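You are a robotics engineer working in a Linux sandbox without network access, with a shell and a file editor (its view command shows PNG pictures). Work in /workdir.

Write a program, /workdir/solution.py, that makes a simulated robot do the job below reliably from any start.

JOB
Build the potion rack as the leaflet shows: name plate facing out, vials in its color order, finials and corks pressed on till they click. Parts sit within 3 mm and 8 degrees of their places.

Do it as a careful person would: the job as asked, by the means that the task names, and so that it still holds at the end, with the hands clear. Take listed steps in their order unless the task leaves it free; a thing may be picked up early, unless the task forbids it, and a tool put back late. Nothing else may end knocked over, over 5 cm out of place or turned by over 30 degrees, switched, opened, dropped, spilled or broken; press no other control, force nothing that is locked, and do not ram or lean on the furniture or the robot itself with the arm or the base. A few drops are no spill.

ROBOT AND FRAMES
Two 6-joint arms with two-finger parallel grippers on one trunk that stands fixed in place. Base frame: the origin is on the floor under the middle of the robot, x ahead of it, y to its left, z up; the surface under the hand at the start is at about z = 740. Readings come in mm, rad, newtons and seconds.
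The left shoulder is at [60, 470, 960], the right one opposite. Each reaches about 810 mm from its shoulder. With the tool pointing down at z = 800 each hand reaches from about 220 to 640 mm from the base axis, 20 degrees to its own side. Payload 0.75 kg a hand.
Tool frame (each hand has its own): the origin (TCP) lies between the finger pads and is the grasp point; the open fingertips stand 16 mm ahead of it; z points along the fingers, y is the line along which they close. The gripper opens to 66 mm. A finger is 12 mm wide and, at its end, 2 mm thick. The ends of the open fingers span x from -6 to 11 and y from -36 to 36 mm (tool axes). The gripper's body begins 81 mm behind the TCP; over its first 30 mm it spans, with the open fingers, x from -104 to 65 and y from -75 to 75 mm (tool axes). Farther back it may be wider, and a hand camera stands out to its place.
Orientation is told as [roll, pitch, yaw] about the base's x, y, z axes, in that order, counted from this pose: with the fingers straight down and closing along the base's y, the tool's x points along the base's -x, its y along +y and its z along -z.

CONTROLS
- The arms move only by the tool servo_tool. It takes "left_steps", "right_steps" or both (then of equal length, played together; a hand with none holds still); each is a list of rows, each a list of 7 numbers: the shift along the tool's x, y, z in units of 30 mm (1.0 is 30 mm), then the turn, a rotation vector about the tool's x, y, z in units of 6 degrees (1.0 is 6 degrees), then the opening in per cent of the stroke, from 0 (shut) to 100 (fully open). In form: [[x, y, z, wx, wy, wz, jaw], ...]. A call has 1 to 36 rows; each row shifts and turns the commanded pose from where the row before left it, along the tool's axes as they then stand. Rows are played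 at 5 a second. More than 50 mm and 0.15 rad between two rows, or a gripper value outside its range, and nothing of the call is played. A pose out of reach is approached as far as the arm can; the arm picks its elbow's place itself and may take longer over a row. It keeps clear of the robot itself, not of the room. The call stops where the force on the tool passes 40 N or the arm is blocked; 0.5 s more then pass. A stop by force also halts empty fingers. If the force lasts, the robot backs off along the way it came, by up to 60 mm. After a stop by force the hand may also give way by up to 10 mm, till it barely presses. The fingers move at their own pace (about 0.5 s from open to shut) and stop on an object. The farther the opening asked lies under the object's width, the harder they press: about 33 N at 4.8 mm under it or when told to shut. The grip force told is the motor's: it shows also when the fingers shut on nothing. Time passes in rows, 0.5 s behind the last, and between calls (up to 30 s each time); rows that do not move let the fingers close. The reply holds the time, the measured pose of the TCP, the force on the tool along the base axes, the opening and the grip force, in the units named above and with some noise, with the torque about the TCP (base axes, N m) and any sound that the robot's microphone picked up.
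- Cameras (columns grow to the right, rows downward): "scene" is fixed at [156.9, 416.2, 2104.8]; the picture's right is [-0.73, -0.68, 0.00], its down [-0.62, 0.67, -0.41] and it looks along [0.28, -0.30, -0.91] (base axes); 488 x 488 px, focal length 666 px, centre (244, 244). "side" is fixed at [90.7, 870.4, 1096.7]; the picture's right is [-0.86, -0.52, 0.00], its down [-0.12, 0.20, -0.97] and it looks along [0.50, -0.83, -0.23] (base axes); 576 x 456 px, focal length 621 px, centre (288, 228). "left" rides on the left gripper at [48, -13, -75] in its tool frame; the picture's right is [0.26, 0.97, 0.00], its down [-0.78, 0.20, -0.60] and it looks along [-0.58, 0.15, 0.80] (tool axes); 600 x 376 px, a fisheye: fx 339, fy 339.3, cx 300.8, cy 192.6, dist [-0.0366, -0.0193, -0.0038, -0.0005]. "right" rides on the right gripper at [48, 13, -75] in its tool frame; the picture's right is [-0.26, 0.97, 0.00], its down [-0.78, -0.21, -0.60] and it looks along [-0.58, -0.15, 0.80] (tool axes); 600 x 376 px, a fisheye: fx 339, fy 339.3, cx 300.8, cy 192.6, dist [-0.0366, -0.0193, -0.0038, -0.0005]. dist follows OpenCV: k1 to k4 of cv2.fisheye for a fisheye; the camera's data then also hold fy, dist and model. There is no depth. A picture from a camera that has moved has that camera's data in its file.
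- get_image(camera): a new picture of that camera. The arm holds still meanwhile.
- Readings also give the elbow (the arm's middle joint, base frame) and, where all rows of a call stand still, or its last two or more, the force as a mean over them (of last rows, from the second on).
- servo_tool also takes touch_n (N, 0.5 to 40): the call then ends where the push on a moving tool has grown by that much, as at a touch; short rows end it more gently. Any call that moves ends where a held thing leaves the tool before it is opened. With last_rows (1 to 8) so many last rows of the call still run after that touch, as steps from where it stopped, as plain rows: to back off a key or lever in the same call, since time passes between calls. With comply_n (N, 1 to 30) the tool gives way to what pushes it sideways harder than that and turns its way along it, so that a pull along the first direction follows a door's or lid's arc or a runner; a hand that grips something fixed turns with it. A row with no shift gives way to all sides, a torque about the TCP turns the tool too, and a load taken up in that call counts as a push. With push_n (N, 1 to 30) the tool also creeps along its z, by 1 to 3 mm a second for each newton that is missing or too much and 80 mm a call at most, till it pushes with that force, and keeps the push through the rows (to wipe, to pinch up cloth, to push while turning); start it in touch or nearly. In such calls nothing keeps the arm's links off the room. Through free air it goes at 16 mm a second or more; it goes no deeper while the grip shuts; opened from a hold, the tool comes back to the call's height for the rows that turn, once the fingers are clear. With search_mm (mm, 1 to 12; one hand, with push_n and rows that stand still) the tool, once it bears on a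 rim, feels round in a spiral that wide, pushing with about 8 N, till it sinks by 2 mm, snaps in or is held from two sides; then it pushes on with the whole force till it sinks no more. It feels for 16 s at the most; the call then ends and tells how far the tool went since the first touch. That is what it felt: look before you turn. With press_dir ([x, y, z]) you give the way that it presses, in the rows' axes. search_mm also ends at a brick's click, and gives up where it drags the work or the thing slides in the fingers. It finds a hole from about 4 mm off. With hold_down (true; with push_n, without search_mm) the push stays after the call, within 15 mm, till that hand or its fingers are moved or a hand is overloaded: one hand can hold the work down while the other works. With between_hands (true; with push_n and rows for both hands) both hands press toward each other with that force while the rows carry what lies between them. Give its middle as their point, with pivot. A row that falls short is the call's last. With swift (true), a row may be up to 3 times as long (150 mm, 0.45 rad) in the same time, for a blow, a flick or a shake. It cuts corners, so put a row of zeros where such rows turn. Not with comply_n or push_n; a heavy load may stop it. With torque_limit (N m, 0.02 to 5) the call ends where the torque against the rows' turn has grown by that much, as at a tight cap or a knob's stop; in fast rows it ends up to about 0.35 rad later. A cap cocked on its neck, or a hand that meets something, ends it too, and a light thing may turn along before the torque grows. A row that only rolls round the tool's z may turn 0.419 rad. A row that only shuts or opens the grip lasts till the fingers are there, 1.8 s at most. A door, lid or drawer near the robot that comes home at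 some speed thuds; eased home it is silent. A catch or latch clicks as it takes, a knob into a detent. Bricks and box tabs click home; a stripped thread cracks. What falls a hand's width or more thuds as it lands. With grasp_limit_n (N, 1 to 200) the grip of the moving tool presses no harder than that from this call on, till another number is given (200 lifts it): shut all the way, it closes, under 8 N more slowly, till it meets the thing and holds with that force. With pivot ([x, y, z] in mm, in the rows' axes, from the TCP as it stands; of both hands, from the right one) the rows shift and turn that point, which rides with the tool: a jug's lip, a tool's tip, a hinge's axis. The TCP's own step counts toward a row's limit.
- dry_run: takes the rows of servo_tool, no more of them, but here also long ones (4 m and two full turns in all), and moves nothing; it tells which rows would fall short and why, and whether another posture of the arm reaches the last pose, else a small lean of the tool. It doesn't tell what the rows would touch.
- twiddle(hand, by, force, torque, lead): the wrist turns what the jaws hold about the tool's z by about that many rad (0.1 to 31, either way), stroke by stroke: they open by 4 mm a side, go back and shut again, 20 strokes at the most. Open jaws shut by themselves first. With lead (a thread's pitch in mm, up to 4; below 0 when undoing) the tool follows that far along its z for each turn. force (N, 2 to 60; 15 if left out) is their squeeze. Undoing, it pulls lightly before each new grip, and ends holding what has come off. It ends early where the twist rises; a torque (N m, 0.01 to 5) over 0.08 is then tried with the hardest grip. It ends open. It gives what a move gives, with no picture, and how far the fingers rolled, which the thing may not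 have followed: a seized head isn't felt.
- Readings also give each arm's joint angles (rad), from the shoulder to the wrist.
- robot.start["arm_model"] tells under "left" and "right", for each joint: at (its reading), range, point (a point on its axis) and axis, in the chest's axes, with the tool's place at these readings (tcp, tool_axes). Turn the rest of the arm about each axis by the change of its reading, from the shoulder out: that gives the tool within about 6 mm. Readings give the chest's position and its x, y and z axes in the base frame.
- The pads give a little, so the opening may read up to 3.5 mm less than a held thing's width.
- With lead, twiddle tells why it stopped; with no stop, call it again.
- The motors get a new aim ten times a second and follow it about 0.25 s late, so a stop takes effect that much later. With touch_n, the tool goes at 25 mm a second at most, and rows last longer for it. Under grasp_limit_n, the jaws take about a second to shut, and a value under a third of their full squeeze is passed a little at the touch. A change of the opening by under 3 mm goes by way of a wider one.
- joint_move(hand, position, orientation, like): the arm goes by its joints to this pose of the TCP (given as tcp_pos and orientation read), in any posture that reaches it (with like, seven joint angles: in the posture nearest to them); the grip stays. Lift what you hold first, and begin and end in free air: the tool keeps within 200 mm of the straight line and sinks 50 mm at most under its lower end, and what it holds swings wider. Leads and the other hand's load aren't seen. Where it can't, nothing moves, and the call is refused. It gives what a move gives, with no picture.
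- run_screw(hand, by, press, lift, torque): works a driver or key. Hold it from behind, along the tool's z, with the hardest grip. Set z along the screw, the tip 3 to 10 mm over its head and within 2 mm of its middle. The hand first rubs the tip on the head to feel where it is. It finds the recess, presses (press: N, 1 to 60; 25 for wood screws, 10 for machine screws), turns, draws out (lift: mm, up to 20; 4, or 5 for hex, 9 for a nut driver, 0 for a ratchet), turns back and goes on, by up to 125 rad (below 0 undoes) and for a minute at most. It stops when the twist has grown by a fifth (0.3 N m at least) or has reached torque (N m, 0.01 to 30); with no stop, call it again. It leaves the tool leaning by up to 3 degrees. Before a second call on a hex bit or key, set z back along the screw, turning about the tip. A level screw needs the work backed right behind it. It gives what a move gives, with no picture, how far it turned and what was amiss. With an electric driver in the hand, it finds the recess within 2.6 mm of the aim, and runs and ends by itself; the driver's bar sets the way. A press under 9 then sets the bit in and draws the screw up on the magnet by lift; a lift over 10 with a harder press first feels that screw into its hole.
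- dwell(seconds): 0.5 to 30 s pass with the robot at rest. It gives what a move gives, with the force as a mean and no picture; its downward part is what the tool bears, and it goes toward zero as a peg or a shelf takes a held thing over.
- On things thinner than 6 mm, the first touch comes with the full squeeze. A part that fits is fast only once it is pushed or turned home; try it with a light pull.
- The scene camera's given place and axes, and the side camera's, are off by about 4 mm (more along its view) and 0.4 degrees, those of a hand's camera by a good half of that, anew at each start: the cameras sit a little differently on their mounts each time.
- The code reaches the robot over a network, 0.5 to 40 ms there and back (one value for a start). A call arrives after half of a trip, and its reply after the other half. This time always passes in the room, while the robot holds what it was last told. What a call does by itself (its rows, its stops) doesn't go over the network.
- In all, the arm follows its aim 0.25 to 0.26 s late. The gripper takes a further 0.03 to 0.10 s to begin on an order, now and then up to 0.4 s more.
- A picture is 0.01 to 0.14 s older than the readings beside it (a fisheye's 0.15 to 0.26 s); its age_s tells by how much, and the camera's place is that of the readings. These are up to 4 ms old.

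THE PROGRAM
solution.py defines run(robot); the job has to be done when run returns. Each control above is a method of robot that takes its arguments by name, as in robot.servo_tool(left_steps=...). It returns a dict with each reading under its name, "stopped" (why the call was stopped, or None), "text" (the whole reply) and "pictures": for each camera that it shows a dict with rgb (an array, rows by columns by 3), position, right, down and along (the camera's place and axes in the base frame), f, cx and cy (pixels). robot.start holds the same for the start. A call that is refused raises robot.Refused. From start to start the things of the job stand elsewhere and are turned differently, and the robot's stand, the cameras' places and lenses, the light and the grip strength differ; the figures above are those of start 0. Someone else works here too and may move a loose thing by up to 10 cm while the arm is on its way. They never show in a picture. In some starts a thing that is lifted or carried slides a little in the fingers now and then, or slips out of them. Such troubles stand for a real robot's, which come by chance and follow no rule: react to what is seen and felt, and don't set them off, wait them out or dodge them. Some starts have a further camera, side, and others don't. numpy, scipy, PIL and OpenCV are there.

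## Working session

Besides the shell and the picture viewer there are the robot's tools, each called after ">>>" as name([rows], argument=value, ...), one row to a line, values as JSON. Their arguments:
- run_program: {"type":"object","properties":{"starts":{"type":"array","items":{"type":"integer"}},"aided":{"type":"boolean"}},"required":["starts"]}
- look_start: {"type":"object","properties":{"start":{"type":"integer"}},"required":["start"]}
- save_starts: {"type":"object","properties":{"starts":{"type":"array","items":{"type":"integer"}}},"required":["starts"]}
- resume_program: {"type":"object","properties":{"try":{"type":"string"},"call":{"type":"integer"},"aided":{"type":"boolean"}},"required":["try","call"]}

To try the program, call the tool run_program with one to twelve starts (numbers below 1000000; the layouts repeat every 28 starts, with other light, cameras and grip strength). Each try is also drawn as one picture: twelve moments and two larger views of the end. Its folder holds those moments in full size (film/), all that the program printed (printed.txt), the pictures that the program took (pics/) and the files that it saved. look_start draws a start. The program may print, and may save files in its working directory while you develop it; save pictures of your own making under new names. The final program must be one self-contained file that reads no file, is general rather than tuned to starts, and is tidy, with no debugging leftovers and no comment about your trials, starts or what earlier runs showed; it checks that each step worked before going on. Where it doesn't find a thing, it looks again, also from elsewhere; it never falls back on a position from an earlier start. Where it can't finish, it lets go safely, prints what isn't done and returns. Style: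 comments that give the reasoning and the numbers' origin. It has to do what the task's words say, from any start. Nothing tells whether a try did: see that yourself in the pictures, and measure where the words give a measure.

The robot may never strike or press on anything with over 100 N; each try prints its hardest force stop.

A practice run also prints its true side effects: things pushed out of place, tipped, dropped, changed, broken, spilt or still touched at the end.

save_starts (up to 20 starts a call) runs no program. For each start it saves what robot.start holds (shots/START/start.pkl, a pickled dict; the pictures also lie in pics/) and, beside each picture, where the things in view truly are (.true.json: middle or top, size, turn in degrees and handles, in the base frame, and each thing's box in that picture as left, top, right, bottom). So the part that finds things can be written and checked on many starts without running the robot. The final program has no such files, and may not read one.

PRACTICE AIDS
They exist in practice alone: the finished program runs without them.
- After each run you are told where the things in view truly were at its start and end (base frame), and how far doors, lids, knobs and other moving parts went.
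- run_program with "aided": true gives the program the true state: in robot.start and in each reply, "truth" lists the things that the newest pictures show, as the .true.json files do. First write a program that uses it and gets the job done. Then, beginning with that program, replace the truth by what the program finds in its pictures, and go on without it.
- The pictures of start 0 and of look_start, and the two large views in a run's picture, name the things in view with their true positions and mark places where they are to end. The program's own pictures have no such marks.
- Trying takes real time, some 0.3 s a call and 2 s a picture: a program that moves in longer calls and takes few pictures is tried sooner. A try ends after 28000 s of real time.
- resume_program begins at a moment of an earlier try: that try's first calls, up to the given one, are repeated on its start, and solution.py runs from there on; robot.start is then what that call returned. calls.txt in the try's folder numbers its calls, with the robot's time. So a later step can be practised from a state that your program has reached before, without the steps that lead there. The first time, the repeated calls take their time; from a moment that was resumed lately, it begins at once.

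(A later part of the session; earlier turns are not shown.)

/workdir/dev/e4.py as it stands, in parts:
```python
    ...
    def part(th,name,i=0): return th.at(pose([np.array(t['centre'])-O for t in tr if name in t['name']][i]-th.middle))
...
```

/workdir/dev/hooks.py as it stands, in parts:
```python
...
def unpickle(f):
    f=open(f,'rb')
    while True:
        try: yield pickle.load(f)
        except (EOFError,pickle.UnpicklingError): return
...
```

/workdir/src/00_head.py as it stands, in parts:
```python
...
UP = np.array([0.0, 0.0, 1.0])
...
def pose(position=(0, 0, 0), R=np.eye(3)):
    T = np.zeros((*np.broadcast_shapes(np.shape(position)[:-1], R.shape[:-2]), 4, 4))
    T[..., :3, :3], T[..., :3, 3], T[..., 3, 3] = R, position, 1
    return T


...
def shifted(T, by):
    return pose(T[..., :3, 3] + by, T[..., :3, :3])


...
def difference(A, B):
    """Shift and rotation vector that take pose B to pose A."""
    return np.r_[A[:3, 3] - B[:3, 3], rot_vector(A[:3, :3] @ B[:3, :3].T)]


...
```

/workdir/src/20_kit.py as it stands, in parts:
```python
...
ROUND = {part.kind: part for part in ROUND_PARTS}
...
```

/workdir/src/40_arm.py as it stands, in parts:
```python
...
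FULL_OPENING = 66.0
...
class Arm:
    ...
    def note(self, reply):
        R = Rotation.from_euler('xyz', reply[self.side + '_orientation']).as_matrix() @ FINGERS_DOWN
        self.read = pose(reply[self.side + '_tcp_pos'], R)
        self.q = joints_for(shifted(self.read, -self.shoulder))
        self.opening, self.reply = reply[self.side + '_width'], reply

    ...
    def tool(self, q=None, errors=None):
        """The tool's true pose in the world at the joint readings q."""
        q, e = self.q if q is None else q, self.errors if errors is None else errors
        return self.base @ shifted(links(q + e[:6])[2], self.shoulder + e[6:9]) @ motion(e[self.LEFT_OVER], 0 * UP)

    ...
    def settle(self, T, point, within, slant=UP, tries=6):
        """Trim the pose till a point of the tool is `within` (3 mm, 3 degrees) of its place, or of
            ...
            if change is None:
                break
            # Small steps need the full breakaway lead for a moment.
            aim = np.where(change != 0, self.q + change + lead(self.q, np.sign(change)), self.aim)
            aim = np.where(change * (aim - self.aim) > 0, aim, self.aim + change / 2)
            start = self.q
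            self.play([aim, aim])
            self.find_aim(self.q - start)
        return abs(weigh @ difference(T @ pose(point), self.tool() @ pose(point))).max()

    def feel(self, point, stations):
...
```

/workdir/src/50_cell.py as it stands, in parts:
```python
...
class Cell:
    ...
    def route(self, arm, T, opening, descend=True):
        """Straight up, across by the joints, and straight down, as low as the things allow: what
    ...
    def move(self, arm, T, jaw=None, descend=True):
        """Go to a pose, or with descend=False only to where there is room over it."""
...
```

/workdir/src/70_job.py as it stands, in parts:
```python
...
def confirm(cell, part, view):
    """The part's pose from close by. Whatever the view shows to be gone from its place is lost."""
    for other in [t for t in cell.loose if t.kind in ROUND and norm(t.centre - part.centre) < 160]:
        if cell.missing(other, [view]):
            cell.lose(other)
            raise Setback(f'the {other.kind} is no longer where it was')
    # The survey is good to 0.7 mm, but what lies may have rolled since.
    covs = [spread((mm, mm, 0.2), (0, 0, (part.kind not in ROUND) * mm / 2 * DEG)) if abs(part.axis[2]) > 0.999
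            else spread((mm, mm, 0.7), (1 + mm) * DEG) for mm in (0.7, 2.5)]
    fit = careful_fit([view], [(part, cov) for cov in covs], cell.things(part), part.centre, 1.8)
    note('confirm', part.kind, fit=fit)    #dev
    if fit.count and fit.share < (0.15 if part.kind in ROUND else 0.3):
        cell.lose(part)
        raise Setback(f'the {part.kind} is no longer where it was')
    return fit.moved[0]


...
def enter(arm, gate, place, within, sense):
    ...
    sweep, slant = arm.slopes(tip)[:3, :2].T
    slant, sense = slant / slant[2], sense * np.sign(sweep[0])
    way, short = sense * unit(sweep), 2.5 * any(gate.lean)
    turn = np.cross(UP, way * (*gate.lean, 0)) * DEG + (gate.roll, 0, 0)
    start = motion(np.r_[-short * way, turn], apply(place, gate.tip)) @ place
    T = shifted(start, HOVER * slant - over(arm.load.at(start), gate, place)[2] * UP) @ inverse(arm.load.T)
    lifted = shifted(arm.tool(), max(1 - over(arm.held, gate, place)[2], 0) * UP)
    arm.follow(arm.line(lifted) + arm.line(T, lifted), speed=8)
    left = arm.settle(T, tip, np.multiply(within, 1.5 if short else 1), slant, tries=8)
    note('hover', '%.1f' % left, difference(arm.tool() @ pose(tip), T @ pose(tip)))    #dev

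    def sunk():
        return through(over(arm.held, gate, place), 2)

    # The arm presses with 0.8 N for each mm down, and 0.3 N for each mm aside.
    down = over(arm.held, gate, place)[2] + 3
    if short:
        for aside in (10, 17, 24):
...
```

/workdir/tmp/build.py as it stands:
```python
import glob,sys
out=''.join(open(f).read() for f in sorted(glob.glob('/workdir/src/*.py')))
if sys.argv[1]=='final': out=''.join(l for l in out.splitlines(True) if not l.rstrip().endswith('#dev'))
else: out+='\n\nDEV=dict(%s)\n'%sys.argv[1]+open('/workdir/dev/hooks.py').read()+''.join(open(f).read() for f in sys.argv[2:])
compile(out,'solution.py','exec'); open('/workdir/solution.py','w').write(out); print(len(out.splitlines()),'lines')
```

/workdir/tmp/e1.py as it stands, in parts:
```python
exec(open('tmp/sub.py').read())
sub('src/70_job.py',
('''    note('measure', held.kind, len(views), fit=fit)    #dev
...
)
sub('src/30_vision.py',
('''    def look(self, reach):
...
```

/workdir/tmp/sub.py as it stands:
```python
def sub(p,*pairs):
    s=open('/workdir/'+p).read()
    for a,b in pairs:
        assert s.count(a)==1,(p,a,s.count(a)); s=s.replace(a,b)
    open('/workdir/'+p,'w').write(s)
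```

```bash
cd /workdir && python3 tmp/build.py "resume=('023_start131',555),setbacks=10" && sed -n 84,125p dev/hooks.py
```

```text
2308 lines
def init(self,*a): _Cell(self,*a); F['cell']=self
Cell.__init__=init
_run=run
def run(robot):
    t0=time.time(); r=CFG['resume']
    F.update(log=open('log.txt','w'),nfit=0,spy=Spy(robot,r[1] if r else 0),**{k:open(k+'.pkl','wb') for k in('fits','views','states','calls')})
    if CFG['steps']:
        for k in list(STEPS):
            if not any(w in k for w in CFG['steps']): del STEPS[k]
    try:
        if r:
            F['cell']=cell=restore([s for s in unpickle(f'/workdir/runs/{r[0]}/states.pkl') if s['n']==r[1]][0],F['spy'])
            for a in cell.arms: a.note(robot.start)
            cell.arms[0].sounds=cell.arms[1].sounds; build(cell); free_hands(cell)
            for arm in cell.arms: cell.park(arm)
        else: _run(F['spy'])
    except SystemExit: print('exit')
    except Exception: traceback.print_exc(file=sys.stdout)
    finally:
        if 'cell' in F: dump(F['cell']); print('built',len(F['cell'].rack.built),end=' ')
        print('calls',F['spy'].n,'sim %d real %d (robot %d) cpu %d'%(F['spy'].t,time.time()-t0,F['spy'].real,time.process_time()))
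        for f in F.values():
            if hasattr(type(f),'close'): f.close()
```

>>> resume_program(try="023_start131", call=555, aided=true)

```text
start 131: the program ran to its end; ended at 1193 s after 106 calls; force stops 0; side effects: none; picture: runs/024_start131/film.png
truly, at the start (base frame, mm): name plate middle [520.0, -170.0, 771.0], turned -90.0 degrees; rack rail middle [550.0, 60.0, 765.0], turned -90.0 degrees; turned post middle [292.0, 379.0, 773.0], turned 52.0 degrees; turned post middle [348.0, 412.0, 750.0], turned -2.0 degrees; red vial middle [317.0, 251.0, 795.0], turned -116.0 degrees; yellow vial middle [325.0, -17.0, 795.0], turned -175.0 degrees; green vial middle [526.0, 265.0, 795.0], turned 38.0 degrees; blue vial middle [409.0, 216.0, 795.0], turned 75.0 degrees; purple vial middle [556.0, 382.0, 792.0], turned 12.0 degrees; acorn finial middle [576.0, -130.0, 766.0], turned -139.0 degrees; acorn finial middle [282.0, -60.0, 766.0], turned -81.0 degrees; cork stopper middle [332.0, -309.0, 750.0], turned -66.0 degrees; cork stopper middle [410.0, -156.0, 763.0], turned -91.0 degrees; cork stopper middle [614.0, -241.0, 752.0], turned 110.0 degrees; cork stopper middle [339.0, -180.0, 763.0], turned 81.0 degrees; cork stopper middle [621.0, 70.0, 750.0], turned 89.0 degrees
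truly, at the end (base frame, mm): name plate middle [390.0, 34.0, 779.0], turned -90.0 degrees; rack rail middle [430.0, 33.0, 809.0], turned -90.0 degrees; turned post middle [431.0, 155.0, 791.0], turned 10.0 degrees; turned post middle [430.0, -89.0, 791.0], turned 121.0 degrees; red vial middle [430.0, 119.0, 809.0], turned 145.0 degrees; yellow vial middle [431.0, 76.0, 809.0], turned 5.0 degrees; green vial middle [430.0, 32.0, 809.0], turned -91.0 degrees; blue vial middle [430.0, -10.0, 809.0], turned -35.0 degrees; purple vial middle [430.0, -52.0, 809.0], turned -169.0 degrees; acorn finial middle [430.0, -89.0, 829.0], turned -77.0 degrees; acorn finial middle [431.0, 155.0, 829.0], turned -170.0 degrees; cork stopper middle [431.0, 76.0, 855.0], turned 88.0 degrees; cork stopper middle [430.0, 32.0, 855.0], turned -71.0 degrees; cork stopper middle [430.0, -10.0, 855.0], turned 147.0 degrees; cork stopper middle [430.0, -52.0, 855.0], turned -78.0 degrees; cork stopper middle [430.0, 119.0, 855.0], turned 87.0 degrees
corks: the cork has slipped too far in the fingers
built 16 calls 661 sim 1192 real 320 (robot 265) cpu 55
```

```bash
cd /workdir && cat runs/024_start131/log.txt | grep -v -E 'look|TEXT' | cut -c1-190 | head -50
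```

```text
 555     0 == PLAN cork [194.7 34.1 749.2] tilt 64 left cost 3.8 pick [180.5 35.4 762.7] h-5 t42 put [6.1 86.7 874.7] h-152 t22 SEAT 0.2s
 562   948 confirm cork fit#0 [562] share 0.56 n 22 [-0.7 0.4 0.1 | 0.1 0.6 0.1] | est-true [3.0 -0.5 -0.7] tilt 90
 564   952 at [0.9 -0.1 -0.3 | 0.6 -0.5 0.2]
 565   953 gripped 19.80 | est-true [3.4 -0.4 -1.2] tilt 90
 573   971 measure cork 2 fit#1 [570, 573] share 0.62 n 63 [1.3 0.4 1.9 | -7.3 13.4 -0.0] in hand [8.3 0.1 8.2]
 573   971 is [-6.0 -0.9 43.5 | -70.8 132.7 0.0] rack [0.3 -2.1 0.0 | 0.0 -0.0 -0.2] | est-true [0.8 -0.2 0.1] tilt 155
 573   971 !! SETBACK the cork has slipped too far in the fingers
 581   999 measure cork 1 fit#2 [581] share 0.78 n 29 [-0.3 -0.8 1.1 | -1.6 0.6 0.1] in hand [10.3 -0.8 7.3]
 581   999 is [-0.1 -3.6 33.0 | -147.2 39.2 0.0] False | est-true [0.3 -0.2 0.4] tilt 155
 584  1003 set [-1.3 -0.3 0.4 | -0.0 0.3 -0.5] [0.8 0.8 -0.6] | est-true [0.7 -0.3 0.4] tilt 148
 599  1034    recovered; lost []
 599  1034 == PLAN cork [-113.6 7.3 763.0] tilt 179 right cost 19.2 pick [-117.1 4.9 770.5] h34 t45 put [-114.0 -7.5 765.7] h89 t45 spot 19.2s
 606  1071 confirm cork fit#3 [606] share 1.00 n 67 [-0.1 -0.1 0.0 | -0.0 0.0 0.0] | est-true [0.4 -0.8 0.0] tilt 180
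 607  1074 at [-0.8 -0.0 -0.7 | -0.0 -0.1 0.3]
 608  1075 gripped 19.70 | est-true [-0.5 0.5 -1.1] tilt 180
 616  1090 measure cork 2 fit#4 [613, 616] share 0.81 n 100 [0.7 -2.1 1.7 | -3.3 -0.0 -0.3] in hand [-7.0 0.0 -3.6]
 616  1090 is [2.1 -1.5 9.4 | -3.2 0.0 -0.5] True | est-true [0.2 -0.5 0.2] tilt 90
 619  1096 set [2.7 0.5 2.3 | 0.5 -0.0 -0.5] [-0.3 0.8 -0.5] | est-true [-0.2 -0.4 0.8] tilt 86
 621  1099 == PLAN cork [-111.2 0.6 761.6] tilt 89 left cost 6.7 pick [-111.1 20.5 766.0] h-90 t44 put [3.5 87.2 876.0] h-129 t44 SEAT 3.7s
 625  1117 confirm cork fit#5 [625] share 0.99 n 66 [-0.2 0.5 0.5 | -2.4 0.0 0.3] | est-true [-0.4 -1.0 0.1] tilt 90
 627  1121 at [-0.0 -1.4 -0.7 | 0.3 0.1 -0.3]
 628  1122 gripped 19.80 | est-true [0.2 -0.2 1.3] tilt 90
 636  1142 measure cork 2 fit#6 [633, 636] share 0.83 n 84 [-0.1 0.4 0.4 | 0.0 0.0 0.0] in hand [18.9 -0.2 22.5]
 636  1142 is [-2.7 0.3 19.7 | 0.6 0.5 0.0] rack [0.5 -2.0 0.0 | 0.0 -0.0 -0.2] | est-true [0.2 -0.9 -0.3] tilt 2
 637  1145 hover 0.7 [0.5 -0.3 0.2 | 0.3 -0.1 -0.1]
 638  1147 dip [0.9 -0.8 -4.7] [-5.5 3.6 0.5] True
 639  1148 down [-0.9 -0.2 0.2 | -0.1 -0.1 0.0] [2.5 -1.6 2.4]
 640  1149 press 3 [0.4 0.6 -0.8 | 0.2 -0.2 0.0] [-4.8 1.9 3.0]
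 647  1155 left cork rack [0.6 -1.8 0.0 | 0.0 -0.0 -0.4] fit#7 [645, 647] share 0.83 n 83 [-0.9 -0.4 -1.2 | -1.3 0.5 0.0] | est-true [0.2 -0.3 -0.2] tilt 0
 657  1177 review post 0.55 0.01
 657  1177 review post -1.00 0.01
 657  1177 review finial 0.79 1.51
 657  1177 review finial 0.79 1.51
 657  1177 review red 0.60 1.18
 657  1177 review yellow 0.92 0.83
 657  1177 review green 0.78 0.79
 657  1177 review blue 0.78 0.87
 657  1177 review purple 0.77 0.95
 657  1177 review cork 0.78 2.82
 657  1177 review cork 0.78 2.87
 657  1177 review cork 0.89 3.03
 657  1177 review cork 0.86 3.05
 657  1177 review cork 0.80 2.82
```

```bash
cd /workdir && python3 - <<'E'
exec(open('/workdir/tmp/fitview.py').read().split("if __name__")[0])
print([s['n'] for s in unpickle('/workdir/runs/023_start131/states.pkl')][-12:])
E
awk '$1>=668' runs/023_start131/log.txt | grep -v -E 'look|TEXT' | cut -c1-150 | head -20; sed -n 1,83p dev/hooks.py | cut -c1-200 | grep -n -E "def |dump"
```

```text
[446, 473, 501, 527, 555, 587, 613, 638, 681, 736, 748, 794]
 668  1114 left cork rack [0.4 -2.1 0.0 | 0.0 -0.0 -0.3] fit#70 [661, 664, 668] share 0.46 n 49 [-3.1 -1.5 -2.0 | -7.3 -9.5 -0.0] | est-true [4.6 -0.6
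 668  1114 !! SETBACK the cork isn't seen in its place
 681  1142    recovered; lost ['cork']
 724  1223 == NO PLAN cork [-0.8 84.2 849.4] [0.0 -0.0 1.0]
 724  1223 !! SETBACK the cork can't be found
 736  1248    recovered; lost []
 736  1248 == NO PLAN cork [85.4 59.4 766.8] [-0.4 -0.1 -0.9]
 736  1248 !! SETBACK no way to bring the cork to its place
 748  1293    recovered; lost ['cork']
 790  1362 == NO PLAN cork [85.4 59.4 766.8] [-0.4 -0.1 -0.9]
 790  1362 !! SETBACK the cork can't be found
1:# ---- dev hooks: logging, state dumps, resume
6:    def __init__(s,robot,n=0): s.r=robot; s.start=robot.start; s.Refused=robot.Refused; s.n=n; s.real=0; s.t=0; s.truth=robot.start.get('truth')
7:    def __getattr__(s,name):
9:        def call(**k):
14:            pickle.dump(dict(n=s.n,name=name,args=k,r={a:b for a,b in r.items() if a!='pictures'}),F['calls'])
21:def fmt(a):
25:def brief(t): return (t.kind,t.T)
26:def note(*a,fit=None):
31:        pickle.dump(dict(tag=a[0],views=[dict(n=v.n,side=v.side,T=v.T,own=[brief(t) for t in v.own],opening=v.opening) for v in fit.views],movers=[brief(t) for t in fit.movers],scenery=[brief(t) for t
39:def look(self,rack,scenery):
43:    pickle.dump(dict(n=v.n,side=v.side,T=v.T,own=[brief(t) for t in v.own],opening=v.opening,errors=self.errors,q=self.q,share=a.share,count=a.count,rshare=b.share,rcount=b.count,rack=rack.T),F['views
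46:def tilt_of(T): return '%s h%d t%d'%(fmt(T[:3,3]),np.arctan2(T[1,2],T[0,2])/DEG,np.arccos(-T[2,2])/DEG)
47:def dump(cell):
49:    pickle.dump(dict(n=F['spy'].n,base=cell.base,shunned=cell.shunned,arms=arms,leaflet=[t.T for t in cell.furniture if t.kind=='leaflet'],rack=(cell.rack.T,cell.rack.doubt,[brief(t) for t in cell.rac
50:def unpickle(f):
55:def restore(st,robot=None):
69:def next_leg(cell,seats):
70:    dump(cell); t=time.process_time()
78:def trouble(e):
81:def recover(cell):
```

```bash
cd /workdir && python3 tmp/build.py "resume=('023_start131',681),setbacks=10"
```

```text
2308 lines
```

>>> resume_program(try="023_start131", call=681, aided=true)

```text
start 131: the program ran to its end; ended at 1363 s after 100 calls; force stops 0; side effects: none; picture: runs/025_start131/film.png
truly, at the start (base frame, mm): name plate middle [520.0, -170.0, 771.0], turned -90.0 degrees; rack rail middle [550.0, 60.0, 765.0], turned -90.0 degrees; turned post middle [292.0, 379.0, 773.0], turned 52.0 degrees; turned post middle [348.0, 412.0, 750.0], turned -2.0 degrees; red vial middle [317.0, 251.0, 795.0], turned -116.0 degrees; yellow vial middle [325.0, -17.0, 795.0], turned -175.0 degrees; green vial middle [526.0, 265.0, 795.0], turned 38.0 degrees; blue vial middle [409.0, 216.0, 795.0], turned 75.0 degrees; purple vial middle [556.0, 382.0, 792.0], turned 12.0 degrees; acorn finial middle [576.0, -130.0, 766.0], turned -139.0 degrees; acorn finial middle [282.0, -60.0, 766.0], turned -81.0 degrees; cork stopper middle [332.0, -309.0, 750.0], turned -66.0 degrees; cork stopper middle [410.0, -156.0, 763.0], turned -91.0 degrees; cork stopper middle [614.0, -241.0, 752.0], turned 110.0 degrees; cork stopper middle [339.0, -180.0, 763.0],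 turned 81.0 degrees; cork stopper middle [621.0, 70.0, 750.0], turned 89.0 degrees
truly, at the end (base frame, mm): name plate middle [391.0, 34.0, 779.0], turned -90.0 degrees; rack rail middle [431.0, 33.0, 809.0], turned -90.0 degrees; turned post middle [431.0, 155.0, 791.0], turned 10.0 degrees; turned post middle [430.0, -89.0, 791.0], turned 121.0 degrees; red vial middle [431.0, 120.0, 809.0], turned 144.0 degrees; yellow vial middle [431.0, 76.0, 809.0], turned 5.0 degrees; green vial middle [430.0, 32.0, 809.0], turned -91.0 degrees; blue vial middle [430.0, -10.0, 809.0], turned -35.0 degrees; purple vial middle [430.0, -52.0, 809.0], turned -169.0 degrees; acorn finial middle [430.0, -89.0, 829.0], turned -77.0 degrees; acorn finial middle [431.0, 155.0, 829.0], turned -170.0 degrees; cork stopper middle [431.0, 76.0, 855.0], turned 88.0 degrees; cork stopper middle [430.0, 32.0, 855.0], turned -71.0 degrees; cork stopper middle [430.0, -10.0, 855.0], turned 147.0 degrees; cork stopper middle [430.0, -52.0, 855.0], turned -78.0 degrees; cork stopper middle [431.0, 120.0, 855.0], turned -56.0 degrees
built 16 calls 781 sim 1363 real 255 (robot 211) cpu 44
```

```bash
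cd /workdir && cat runs/025_start131/log.txt | grep -v -E 'look|TEXT|review' | cut -c1-170 | head -50
```

```text
 724  1221 == PLAN cork [-6.7 83.1 865.3] tilt 175 left cost 19.0 pick [-14.3 81.3 869.8] h10 t36 put [-114.0 4.3 769.4] h-90 t52 spot 25.0s
 727  1249 confirm cork fit#0 [727] share 0.79 n 49 [-0.4 -0.1 -0.2 | 0.8 -0.8 0.1] | est-true [-0.1 -0.1 0.1] tilt 180
 728  1252 at [-0.4 1.1 -1.1 | 0.4 0.1 0.3]
 729  1253 gripped 19.90 | est-true [-0.2 0.0 -3.4] tilt 178
 736  1268 measure cork 2 fit#1 [733, 736] share 0.73 n 72 [-0.3 4.4 -0.0 | 0.6 0.0 -0.9] in hand [14.6 -0.1 -6.1]
 736  1268 is [1.1 0.5 9.1 | 0.3 -0.0 -1.2] True | est-true [-0.2 0.5 0.5] tilt 89
 739  1273 set [0.3 -1.7 0.6 | -0.5 0.0 -0.1] [-1.8 1.1 -1.0] | est-true [0.3 0.2 0.0] tilt 88
 741  1275 == PLAN cork [-113.7 -1.8 761.6] tilt 89 right cost 6.6 pick [-113.7 -21.8 766.0] h89 t44 put [-2.1 80.6 876.0] h49 t45 SEAT 3.4s
 745  1292 confirm cork fit#2 [745] share 0.97 n 63 [-0.7 -0.5 0.1 | 2.1 -0.0 -0.2] | est-true [-0.4 -0.3 -0.3] tilt 90
 746  1295 at [1.0 1.1 0.8 | 0.2 -0.1 -0.2]
 747  1296 gripped 19.40 | est-true [-1.2 -0.1 0.7] tilt 90
 755  1312 measure cork 2 fit#3 [752, 755] share 0.75 n 72 [0.3 -0.2 0.4 | -3.3 2.9 0.0] in hand [17.2 -0.5 23.1]
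 755  1312 is [-1.7 -1.2 19.6 | -3.3 3.3 -0.0] rack [0.3 -2.1 0.0 | 0.0 -0.0 -0.3] | est-true [-0.3 -0.6 0.5] tilt 1
 756  1316 hover 0.6 [-0.3 -0.5 -0.9 | 0.2 0.1 -0.0]
 757  1318 dip [-1.3 -1.1 -5.0] [-2.8 -3.6 1.3] True
 758  1319 down [0.7 0.2 1.6 | -0.1 -0.1 -0.1] [1.5 0.1 2.8]
 759  1320 press 3 [0.4 0.1 -0.0 | -0.0 -0.1 0.1] [-0.5 1.6 6.2]
 760  1322 press 7 [-0.5 -0.3 -1.1 | -0.3 0.0 -0.1] [-0.8 -1.8 10.9]
 767  1328 left cork rack [0.5 -2.1 0.0 | 0.0 -0.0 -0.2] fit#4 [765, 767] share 0.86 n 85 [0.2 0.7 -1.0 | -0.7 1.4 0.0] | est-true [-0.1 -0.4 0.0] tilt 0
```

```bash
cd /workdir && cat src/00_head.py; sed -n 1,160p src/10_shapes.py; sed -n 190,216p src/10_shapes.py; cat tmp/build.py; python3 tmp/build.py final; awk 'length>120{print FILENAME": "FNR": "length}' solution.py; python3 -m pyflakes solution.py 2>&1 | head
```

```text
"""Build the potion rack: name plate, posts, rail, finials, vials, corks.

All lengths are mm and all angles rad, unless a name or a comment says degrees.
"World" is the frame of the work board: its origin lies under the middle of the rack base's
row of holes, x points away from the robot, y to its left, and z is the height over the floor.
"""
import collections
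import contextlib
import copy
import functools
import itertools
import re

import cv2
import numpy as np
from scipy.spatial.transform import Rotation

DEG = np.pi / 180
UP = np.array([0.0, 0.0, 1.0])


# ---------------------------------------------------------------------------------------------
# Poses, as 4 x 4 matrices
# ---------------------------------------------------------------------------------------------

def norm(v):
    return np.linalg.norm(v, axis=-1)


def unit(v):
    v = np.asarray(v, float)
    return v / (norm(v)[..., None] + 1e-12)


def angle_between(a, b):
    return float(np.arccos(np.clip(unit(a) @ unit(b), -1, 1)))


def wrap(a):
    return (a + np.pi) % (2 * np.pi) - np.pi


def rot_about(axis, a):
    """The rotation about a coordinate axis; like the next few, it takes arrays of angles or poses too."""
    i, j, R = (axis + 1) % 3, (axis + 2) % 3, np.zeros((*np.shape(a), 3, 3))
    R[..., axis, axis], R[..., i, i], R[..., j, j], R[..., j, i], R[..., i, j] = 1, np.cos(a), np.cos(a), np.sin(a), -np.sin(a)
    return R


rot_x, rot_y, rot_z = (functools.partial(rot_about, axis) for axis in range(3))


def rot(vector):
    return cv2.Rodrigues(np.array(vector, float))[0]


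def rot_vector(R):
    return Rotation.from_matrix(R).as_rotvec()


def pose(position=(0, 0, 0), R=np.eye(3)):
    T = np.zeros((*np.broadcast_shapes(np.shape(position)[:-1], R.shape[:-2]), 4, 4))
    T[..., :3, :3], T[..., :3, 3], T[..., 3, 3] = R, position, 1
    return T


def turned(R):
    return pose(R=R)


def inverse(T):
    return pose(-T[:3, :3].T @ T[:3, 3], T[:3, :3].T)


def apply(T, points):
    moved = np.asarray(points, float) @ T[..., :3, :3].swapaxes(-1, -2)
    return moved + (T[:3, 3] if T.ndim == 2 else T[..., None, :3, 3])


def shifted(T, by):
    return pose(T[..., :3, 3] + by, T[..., :3, :3])


def motion(step, pivot):
    """The rigid motion that turns by step[3:] about the pivot and then shifts by step[:3]."""
    R = rot(step[3:])
    return pose(pivot + step[:3] - R @ pivot, R)


def difference(A, B):
    """Shift and rotation vector that take pose B to pose A."""
    return np.r_[A[:3, 3] - B[:3, 3], rot_vector(A[:3, :3] @ B[:3, :3].T)]


def turn_onto(a, b):
    """The smallest rotation that takes direction a to direction b."""
    axis = np.cross(a, b)
    return rot(unit(axis if norm(axis) > 1e-9 else np.cross(a, (0.3, 0.9, 0.1))) * angle_between(a, b))


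def spread(shift, turn):
    """Covariance of a pose from its standard deviations along and about x, y, z."""
    return np.diag(np.r_[np.broadcast_to(shift, 3), np.broadcast_to(turn, 3)] ** 2 + 1e-10)


# ---------------------------------------------------------------------------------------------
# Shapes. Each can be hit by rays, list its edges and tell a point's distance, in its own frame.
# ---------------------------------------------------------------------------------------------

def tint(rgb):
    """Red and blue against green, and brightness, as logarithms; the 25 calms the grain of dark pixels."""
    rgb = np.asarray(rgb, np.float32) + 25
    return np.log(np.stack([rgb[..., 0] / rgb[..., 1], rgb[..., 2] / rgb[..., 1], rgb.mean(-1)], -1))


class Material:
    """`lit` is its RGB lit from above, `usual` its median RGB over all sides. `spreads` are the
    standard deviations of its tint: along its hue, across its hue, and in brightness."""

    def __init__(self, lit, usual, spreads):
        self.lit, self.mean, self.spreads = np.array(lit, float), tint(usual), np.float32(spreads)
        a, b = unit(self.mean[:2])
        self.axes = np.float32([[a, -b, 0], [b, a, 0], [0, 0, 1]])

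    def likelihood(self, tints):
        """Student's densities, whose long tails allow for shadows and glints.
        Haze and grain of a few levels of RGB blur the hue the more, the darker the pixel."""
        variances = self.spreads ** 2 + np.exp(-2 * tints[..., 2:]) * np.float32([4, 1.2, 0]) ** 2
        z = ((tints - self.mean) @ self.axes) ** 2 / variances
        return 1 / (np.sqrt(variances.prod(-1)) * (1 + (z[..., 0] + z[..., 1]) / 6) ** 4 * (1 + z[..., 2] / 3) ** 2)


class Block:
    """A box, or a wedge where `top` gives other x and y spans for its upper face.

    holes are (x, y, radius, depth) and slots (x span, y span), both in the upper face.
    pitch is the distance between edge samples, or None where the edges are not to be matched.
    """

    def __init__(self, x, y, z, material, top=None, holes=(), slots=(), pitch=4.0):
        self.material, self.holes, self.slots, self.z = material, holes, slots, z
        rings = [np.array([(a[i], b[j], h) for i, j in ((0, 0), (1, 0), (1, 1), (0, 1))], float)
                 for (a, b), h in zip(((x, y), top or (x, y)), z)]
        self.corners = np.vstack(rings)
        low, high = rings
        sides = unit(np.cross(np.roll(low, -1, 0) - low, high - low))
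        self.normals = np.vstack([sides, -UP, UP])
        self.levels = np.r_[(sides * low).sum(1), -z[0], z[1]]
        lines = [(low[i], high[i]) for i in range(4)]
        for sx, sy in slots:
            rings.append(np.array([(sx[i], sy[j], z[1]) for i, j in ((0, 0), (1, 0), (1, 1), (0, 1))], float))
        lines += [(ring[i - 1], ring[i]) for ring in rings for i in range(4)]
        curves = [line_samples(a, b, pitch) for a, b in lines if pitch]
        curves += [circle_samples((hx, hy, z[1]), r, 20 if r > 10 else 14) for hx, hy, r, _ in holes]
        self.samples = np.vstack(curves) if curves else np.zeros((0, 6))

    def edges(self, eye):
        return self.samples

    def hit(self, eye, rays, up):
        slope = rays @ self.normals.T
        t = (self.levels - self.normals @ eye) / np.where(abs(slope) < 1e-9, 1e-9, slope)
        entry = np.where(slope < 0, t, -np.inf)
        face, near = entry.argmax(1), entry.max(1)
        found = (near > 0) & (near < np.where(slope > 0, t, np.inf).min(1))
        light = shade(self.normals @ up)[face]
        at = eye[:2] + np.where(found, near, 0)[:, None] * rays[:, :2]
        drift = rays[:, :2] / np.maximum(-rays[:, 2:], 1e-3)
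        for x, y, radius, depth in self.holes:
            inside = (face == 5) & (norm(at - (x, y)) < radius)
            floor = inside & (norm(at + depth * drift - (x, y)) < radius)
            light = np.where(floor, 0.85 if depth < 4 else 0.5, np.where(inside, 0.4, light))
            if depth >= self.z[1] - self.z[0]:
                found &= ~floor
        for x, y in self.slots:
            inside = (face == 5) & (at[:, 0] > x[0]) & (at[:, 0] < x[1]) & (at[:, 1] > y[0]) & (at[:, 1] < y[1])
            light = np.where(inside, 0.3, light)
        return np.where(found, near, np.inf), light[:, None] * self.material.lit

    def distance(self, points):
        out = points @ self.normals.T - self.levels
        gap = norm(np.maximum(out, 0)) + np.minimum(out.max(-1), 0)
        for x, y, radius, depth in self.holes:
            floor = self.z[1] - depth if depth < self.z[1] - self.z[0] else -np.inf
            gap = np.maximum(gap, np.minimum(radius - norm(points[..., :2] - (x, y)), points[..., 2] - floor))
        return gap

    def shell(self, pitch):
        """Points all over the surface."""
        c = self.corners[[0, 4, 3, 7, 1, 5, 2, 6]].reshape(2, 2, 2, 3)
        steps = [np.linspace(0, 1, int(norm(np.diff(c, axis=k)).mean() / pitch) + 2) for k in range(3)]
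        mix = np.array([w for w in itertools.product(*steps) if {0, 1} & set(w)])
        return np.einsum('ni,nj,nk,ijkd->nd', *(np.c_[1 - w, w] for w in mix.T), c)


class Lathe:
    """A turned solid about z, from its profile of (z, radius) pairs, bottom to top."""

    def __init__(self, profile, material):
        self.material = material
        self.profile = np.array([(profile[0][0], 0), *profile, (profile[-1][0], 0)], float)
        z, r = self.profile.T
        self.corners = np.array(list(itertools.product((-r.max(), r.max()), (-r.max(), r.max()), (z[0], z[-1]))))
        self.rims = np.vstack([circle_samples((0, 0, h), radius, int(8 + 2 * radius))
                               for h, radius in profile if radius > 1])
        self.z0, self.r0, self.dz, self.dr = z[:-1], r[:-1], np.diff(z), np.diff(r)

    def edges(self, eye):
        """The rims, and on each cone the two lines along which the line of sight grazes it."""
        curves = [self.rims]
        for z, r, dz, dr in zip(self.z0, self.r0, self.dz, self.dr):
            graze = (r + dr / dz * (eye[2] - z)) / (norm(eye[:2]) + 1e-9) if dz > 0 else 1
            if abs(graze) < 1:
                for a in np.arctan2(eye[1], eye[0]) + np.arccos(graze) * np.array([-1, 1]):
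                    out = np.array([np.cos(a), np.sin(a), 0])
                    curves.append(line_samples(out * r + UP * z, out * (r + dr) + UP * (z + dz), 1.5))
        return np.vstack(curves)

    def hit(self, eye, rays, up):
        # Each piece of the profile is taken as a cone: ray and cone meet at the roots of a quadratic.
        dz = np.maximum(self.dz, 1e-3)
        k = self.dr / dz
        radius, growth = self.r0 + k * (eye[2] - self.z0), rays[:, 2:] * k
        a = (rays[:, :2] ** 2).sum(1)[:, None] - growth ** 2
        b = (rays[:, :2] @ eye[:2])[:, None] - radius * growth
        square = b * b - a * (eye[:2] @ eye[:2] - radius ** 2)
        t = (-b - np.sqrt(np.maximum(square, 0))) / np.where(abs(a) < 1e-12, 1e-12, a)
        along = (eye[2] + t * rays[:, 2:] - self.z0) / dz
        t = np.where((square > 0) & (t > 0) & (along >= 0) & (along <= 1), t, np.inf)
        piece, near = t.argmin(1), t.min(1)
        outward = unit(eye[:2] + np.minimum(near, 1e4)[:, None] * rays[:, :2])
        normals = unit(np.c_[outward, -k[piece]])
        return near, shade(normals @ up)[:, None] * self.material.lit

    def distance(self, points):
        z, r = points[..., 2:] - self.z0, norm(points[..., :2])[..., None] - self.r0
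        along = np.clip((z * self.dz + r * self.dr) / (self.dz ** 2 + self.dr ** 2 + 1e-9), 0, 1)
        gap = np.hypot(z - along * self.dz, r - along * self.dr).min(-1)
        inside = norm(points[..., :2]) < np.interp(points[..., 2], *self.profile.T, left=0, right=0)
        return np.where(inside, -gap, gap)

    def shell(self, pitch):
        z, r = self.profile[1:-1].T
        return np.vstack([circle_samples((0, 0, h), np.interp(h, z, r), 10)[:, :3]
                          for h in np.linspace(z[0], z[-1], int(np.ptp(z) / pitch) + 2)])


def shade(upness):
    """The light comes from above: upright faces show a good half of a level face's brightness."""
    return np.clip(0.58 + 0.42 * upness, 0.4, 1)


def line_samples(a, b, pitch):
    """Points along a line, each with its direction."""
    n = max(1, int(norm(b - a) / pitch))
    return np.c_[a + np.outer((np.arange(n) + 0.5) / n, b - a), np.tile(unit(b - a), (n, 1))]


def circle_samples(centre, radius, n):
    a = np.arange(n) * 2 * np.pi / n
    return np.c_[centre + radius * np.c_[np.cos(a), np.sin(a), 0 * a], -np.sin(a), np.cos(a), 0 * a]


def gaps(points, things, far=25.0):
    """How far each point is from the nearest of the things, or `far` if it is farther."""
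    flat = points.reshape(-1, 3)
    found, low, high = np.full(len(flat), float(far)), flat.min(0), flat.max(0)
    for thing in things:
        corners = apply(thing.T, thing.corners)
        a, b = corners.min(0) - far, corners.max(0) + far
        if (a < high).all() and (b > low).all():
            near = np.nonzero(flat[:, 2] < b[2])[0]
            for k in (1, 0):
                near = near[(flat[near, k] > a[k]) & (flat[near, k] < b[k])]
            found[near] = np.minimum(found[near], thing.distance(flat[near]))
    return found.reshape(points.shape[:-1])


def trace(things, eye, rays):
    """For each ray: how far it gets, the colour that it meets and the index of that thing."""
    depth, which = np.full(len(rays), np.inf), np.full(len(rays), -1)
    colour = np.tile(CLUTTER.lit, (len(rays), 1))
    for index, thing in enumerate(things):
        towards = thing.centre - eye
        near = np.nonzero(norm(towards - (rays @ towards)[:, None] * rays) < thing.radius)[0]
        for shape in thing.looks if len(near) else ():
            t, c = shape.hit(apply(inverse(thing.T), eye), rays[near] @ thing.T[:3, :3], thing.T[2, :3])
            first = t < depth[near]
            depth[near[first]], colour[near[first]], which[near[first]] = t[first], c[first], index
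    return depth, colour, which
import glob,sys
out=''.join(open(f).read() for f in sorted(glob.glob('/workdir/src/*.py')))
if sys.argv[1]=='final': out=''.join(l for l in out.splitlines(True) if not l.rstrip().endswith('#dev'))
else: out+='\n\nDEV=dict(%s)\n'%sys.argv[1]+open('/workdir/dev/hooks.py').read()+''.join(open(f).read() for f in sys.argv[2:])
compile(out,'solution.py','exec'); open('/workdir/solution.py','w').write(out); print(len(out.splitlines()),'lines')
2180 lines
solution.py: 46: 127
solution.py: 614: 122
solution.py: 1807: 123
python3.13: No module named pyflakes
```

```bash
cd /workdir && sed -n '614p;1807p' solution.py; cat > tmp/unused.py <<'E'
import ast,collections,re
src=open('/workdir/solution.py').read(); t=ast.parse(src)
uses=collections.Counter()
for n in ast.walk(t):
    if isinstance(n,ast.Name) and isinstance(n.ctx,ast.Load): uses[n.id]+=1
    if isinstance(n,ast.Attribute) and isinstance(n.ctx,ast.Load): uses[n.attr]+=1
for n in ast.walk(t):
    if isinstance(n,(ast.FunctionDef,ast.ClassDef)) and not uses[n.name] and not n.name.startswith('__'): print('def',n.name,n.lineno)
    if isinstance(n,ast.Attribute) and isinstance(n.ctx,ast.Store) and not uses[n.attr]: print('attr',n.attr,n.lineno)
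    if isinstance(n,ast.Name) and isinstance(n.ctx,ast.Store) and not uses[n.id] and n.id!='_': print('name',n.id,n.lineno)
    if isinstance(n,ast.FunctionDef):
        loads={m.id for m in ast.walk(n) if isinstance(m,ast.Name) and isinstance(m.ctx,ast.Load)}
        for m in ast.walk(n):
            if isinstance(m,ast.Name) and isinstance(m.ctx,ast.Store) and m.id not in loads and m.id!='_': print('local',n.name,m.id,m.lineno)
        for a in n.args.args:
            if a.arg not in loads and a.arg!='self': print('arg',n.name,a.arg)
E
python3 tmp/unused.py; grep -n -i -E "#.*(start|trial|run |runs|measured|was |were )" solution.py | cut -c1-170
```

```text
            noise = rng.standard_normal((600, 30)) @ (best - best.mean(0)) / 9 + rng.standard_normal((600, 6)) @ root / 20
    cell.move(arm, back if cell.route(arm, back, FULL_OPENING) else shifted(leg.pick, 30 * UP), way.opening, descend=False)
local enter left 1911
def run 2169
arg edges eye
name rot_x 50
323:# The kit and the work place. Sizes and colours are measured from pictures of them.
345:SEAT_Y = 43.0 * np.array([2, 1, 0, -1, -2])     # the leaflet's order, red to purple, runs left to right
419:# The trunk and the stand that bears the shoulders, in the base frame: dry_run refuses a hand in there.
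632:            # Neighbouring points err alike, so each counts as if it were good to 1 px only.
944:# Link lengths from robot.start['arm_model']; the upper arm is cranked by 60 mm.
1001:# N mm for each rad that the command lies beyond a blocked joint; measured by pushing on the board.
1195:        # A joint that is to move gets its lead at once, so that all start together.
```

```bash
cd /workdir; ls shots | wc -l; ls shots | tr '\n' ' '
```

```text
28
0 1 10 11 12 13 14 15 16 17 18 19 2 20 21 22 23 24 25 26 27 3 4 5 6 7 8 9 
```

```bash
cd /workdir && cat > tmp/e2.py <<'E'
exec(open('tmp/sub.py').read())
sub('src/00_head.py',
('''    R[..., axis, axis], R[..., i, i], R[..., j, j], R[..., j, i], R[..., i, j] = 1, np.cos(a), np.cos(a), np.sin(a), -np.sin(a)
''','''    R[..., axis, axis], R[..., i, i], R[..., j, j] = 1, np.cos(a), np.cos(a)
    R[..., j, i], R[..., i, j] = np.sin(a), -np.sin(a)
'''),
('rot_x, rot_y, rot_z = (functools.partial(rot_about, axis) for axis in range(3))','rot_y, rot_z = functools.partial(rot_about, 1), functools.partial(rot_about, 2)'))
sub('src/30_vision.py',
('''            noise = rng.standard_normal((600, 30)) @ (best - best.mean(0)) / 9 + rng.standard_normal((600, 6)) @ root / 20
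''','''            noise = rng.standard_normal((600, 30)) @ (best - best.mean(0)) / 9
            noise += rng.standard_normal((600, 6)) @ root / 20
'''))
sub('src/70_job.py',
('''    cell.move(arm, back if cell.route(arm, back, FULL_OPENING) else shifted(leg.pick, 30 * UP), way.opening, descend=False)
''','''    back = back if cell.route(arm, back, FULL_OPENING) else shifted(leg.pick, 30 * UP)
    cell.move(arm, back, way.opening, descend=False)
'''),
('''    left = arm.settle(T, tip, np.multiply(within, 1.5 if short else 1), slant, tries=8)
    note('hover', '%.1f' % left, difference''','''    arm.settle(T, tip, np.multiply(within, 1.5 if short else 1), slant, tries=8)
    note('hover', difference'''),
('''    if fit.count and fit.share < (0.15 if part.kind in ROUND else 0.3):
''','''    # A cork on its pine holder shows no edge at all; its colour has vouched for it.
    if (fit.count and fit.share < 0.15) if part.kind in ROUND else fit.share < 0.3:
'''))
sub('src/40_arm.py',
('''        return abs(weigh @ difference(T @ pose(point), self.tool() @ pose(point))).max()
''',''))
E
python3 tmp/e2.py; grep -n "rot_x" src/*.py dev/hooks.py; grep -n "settle" src/*.py dev/hooks.py; python3 tmp/build.py "setbacks=10"
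```

```text
src/40_arm.py:285:    def settle(self, T, point, within, slant=UP, tries=6):
src/70_job.py:67:        arm.settle(T, PAD, (mm, mm, mm, 3, 3, 3), tries=3)
src/70_job.py:166:    arm.settle(T, tip, np.multiply(within, 1.5 if short else 1), slant, tries=8)
2311 lines
```

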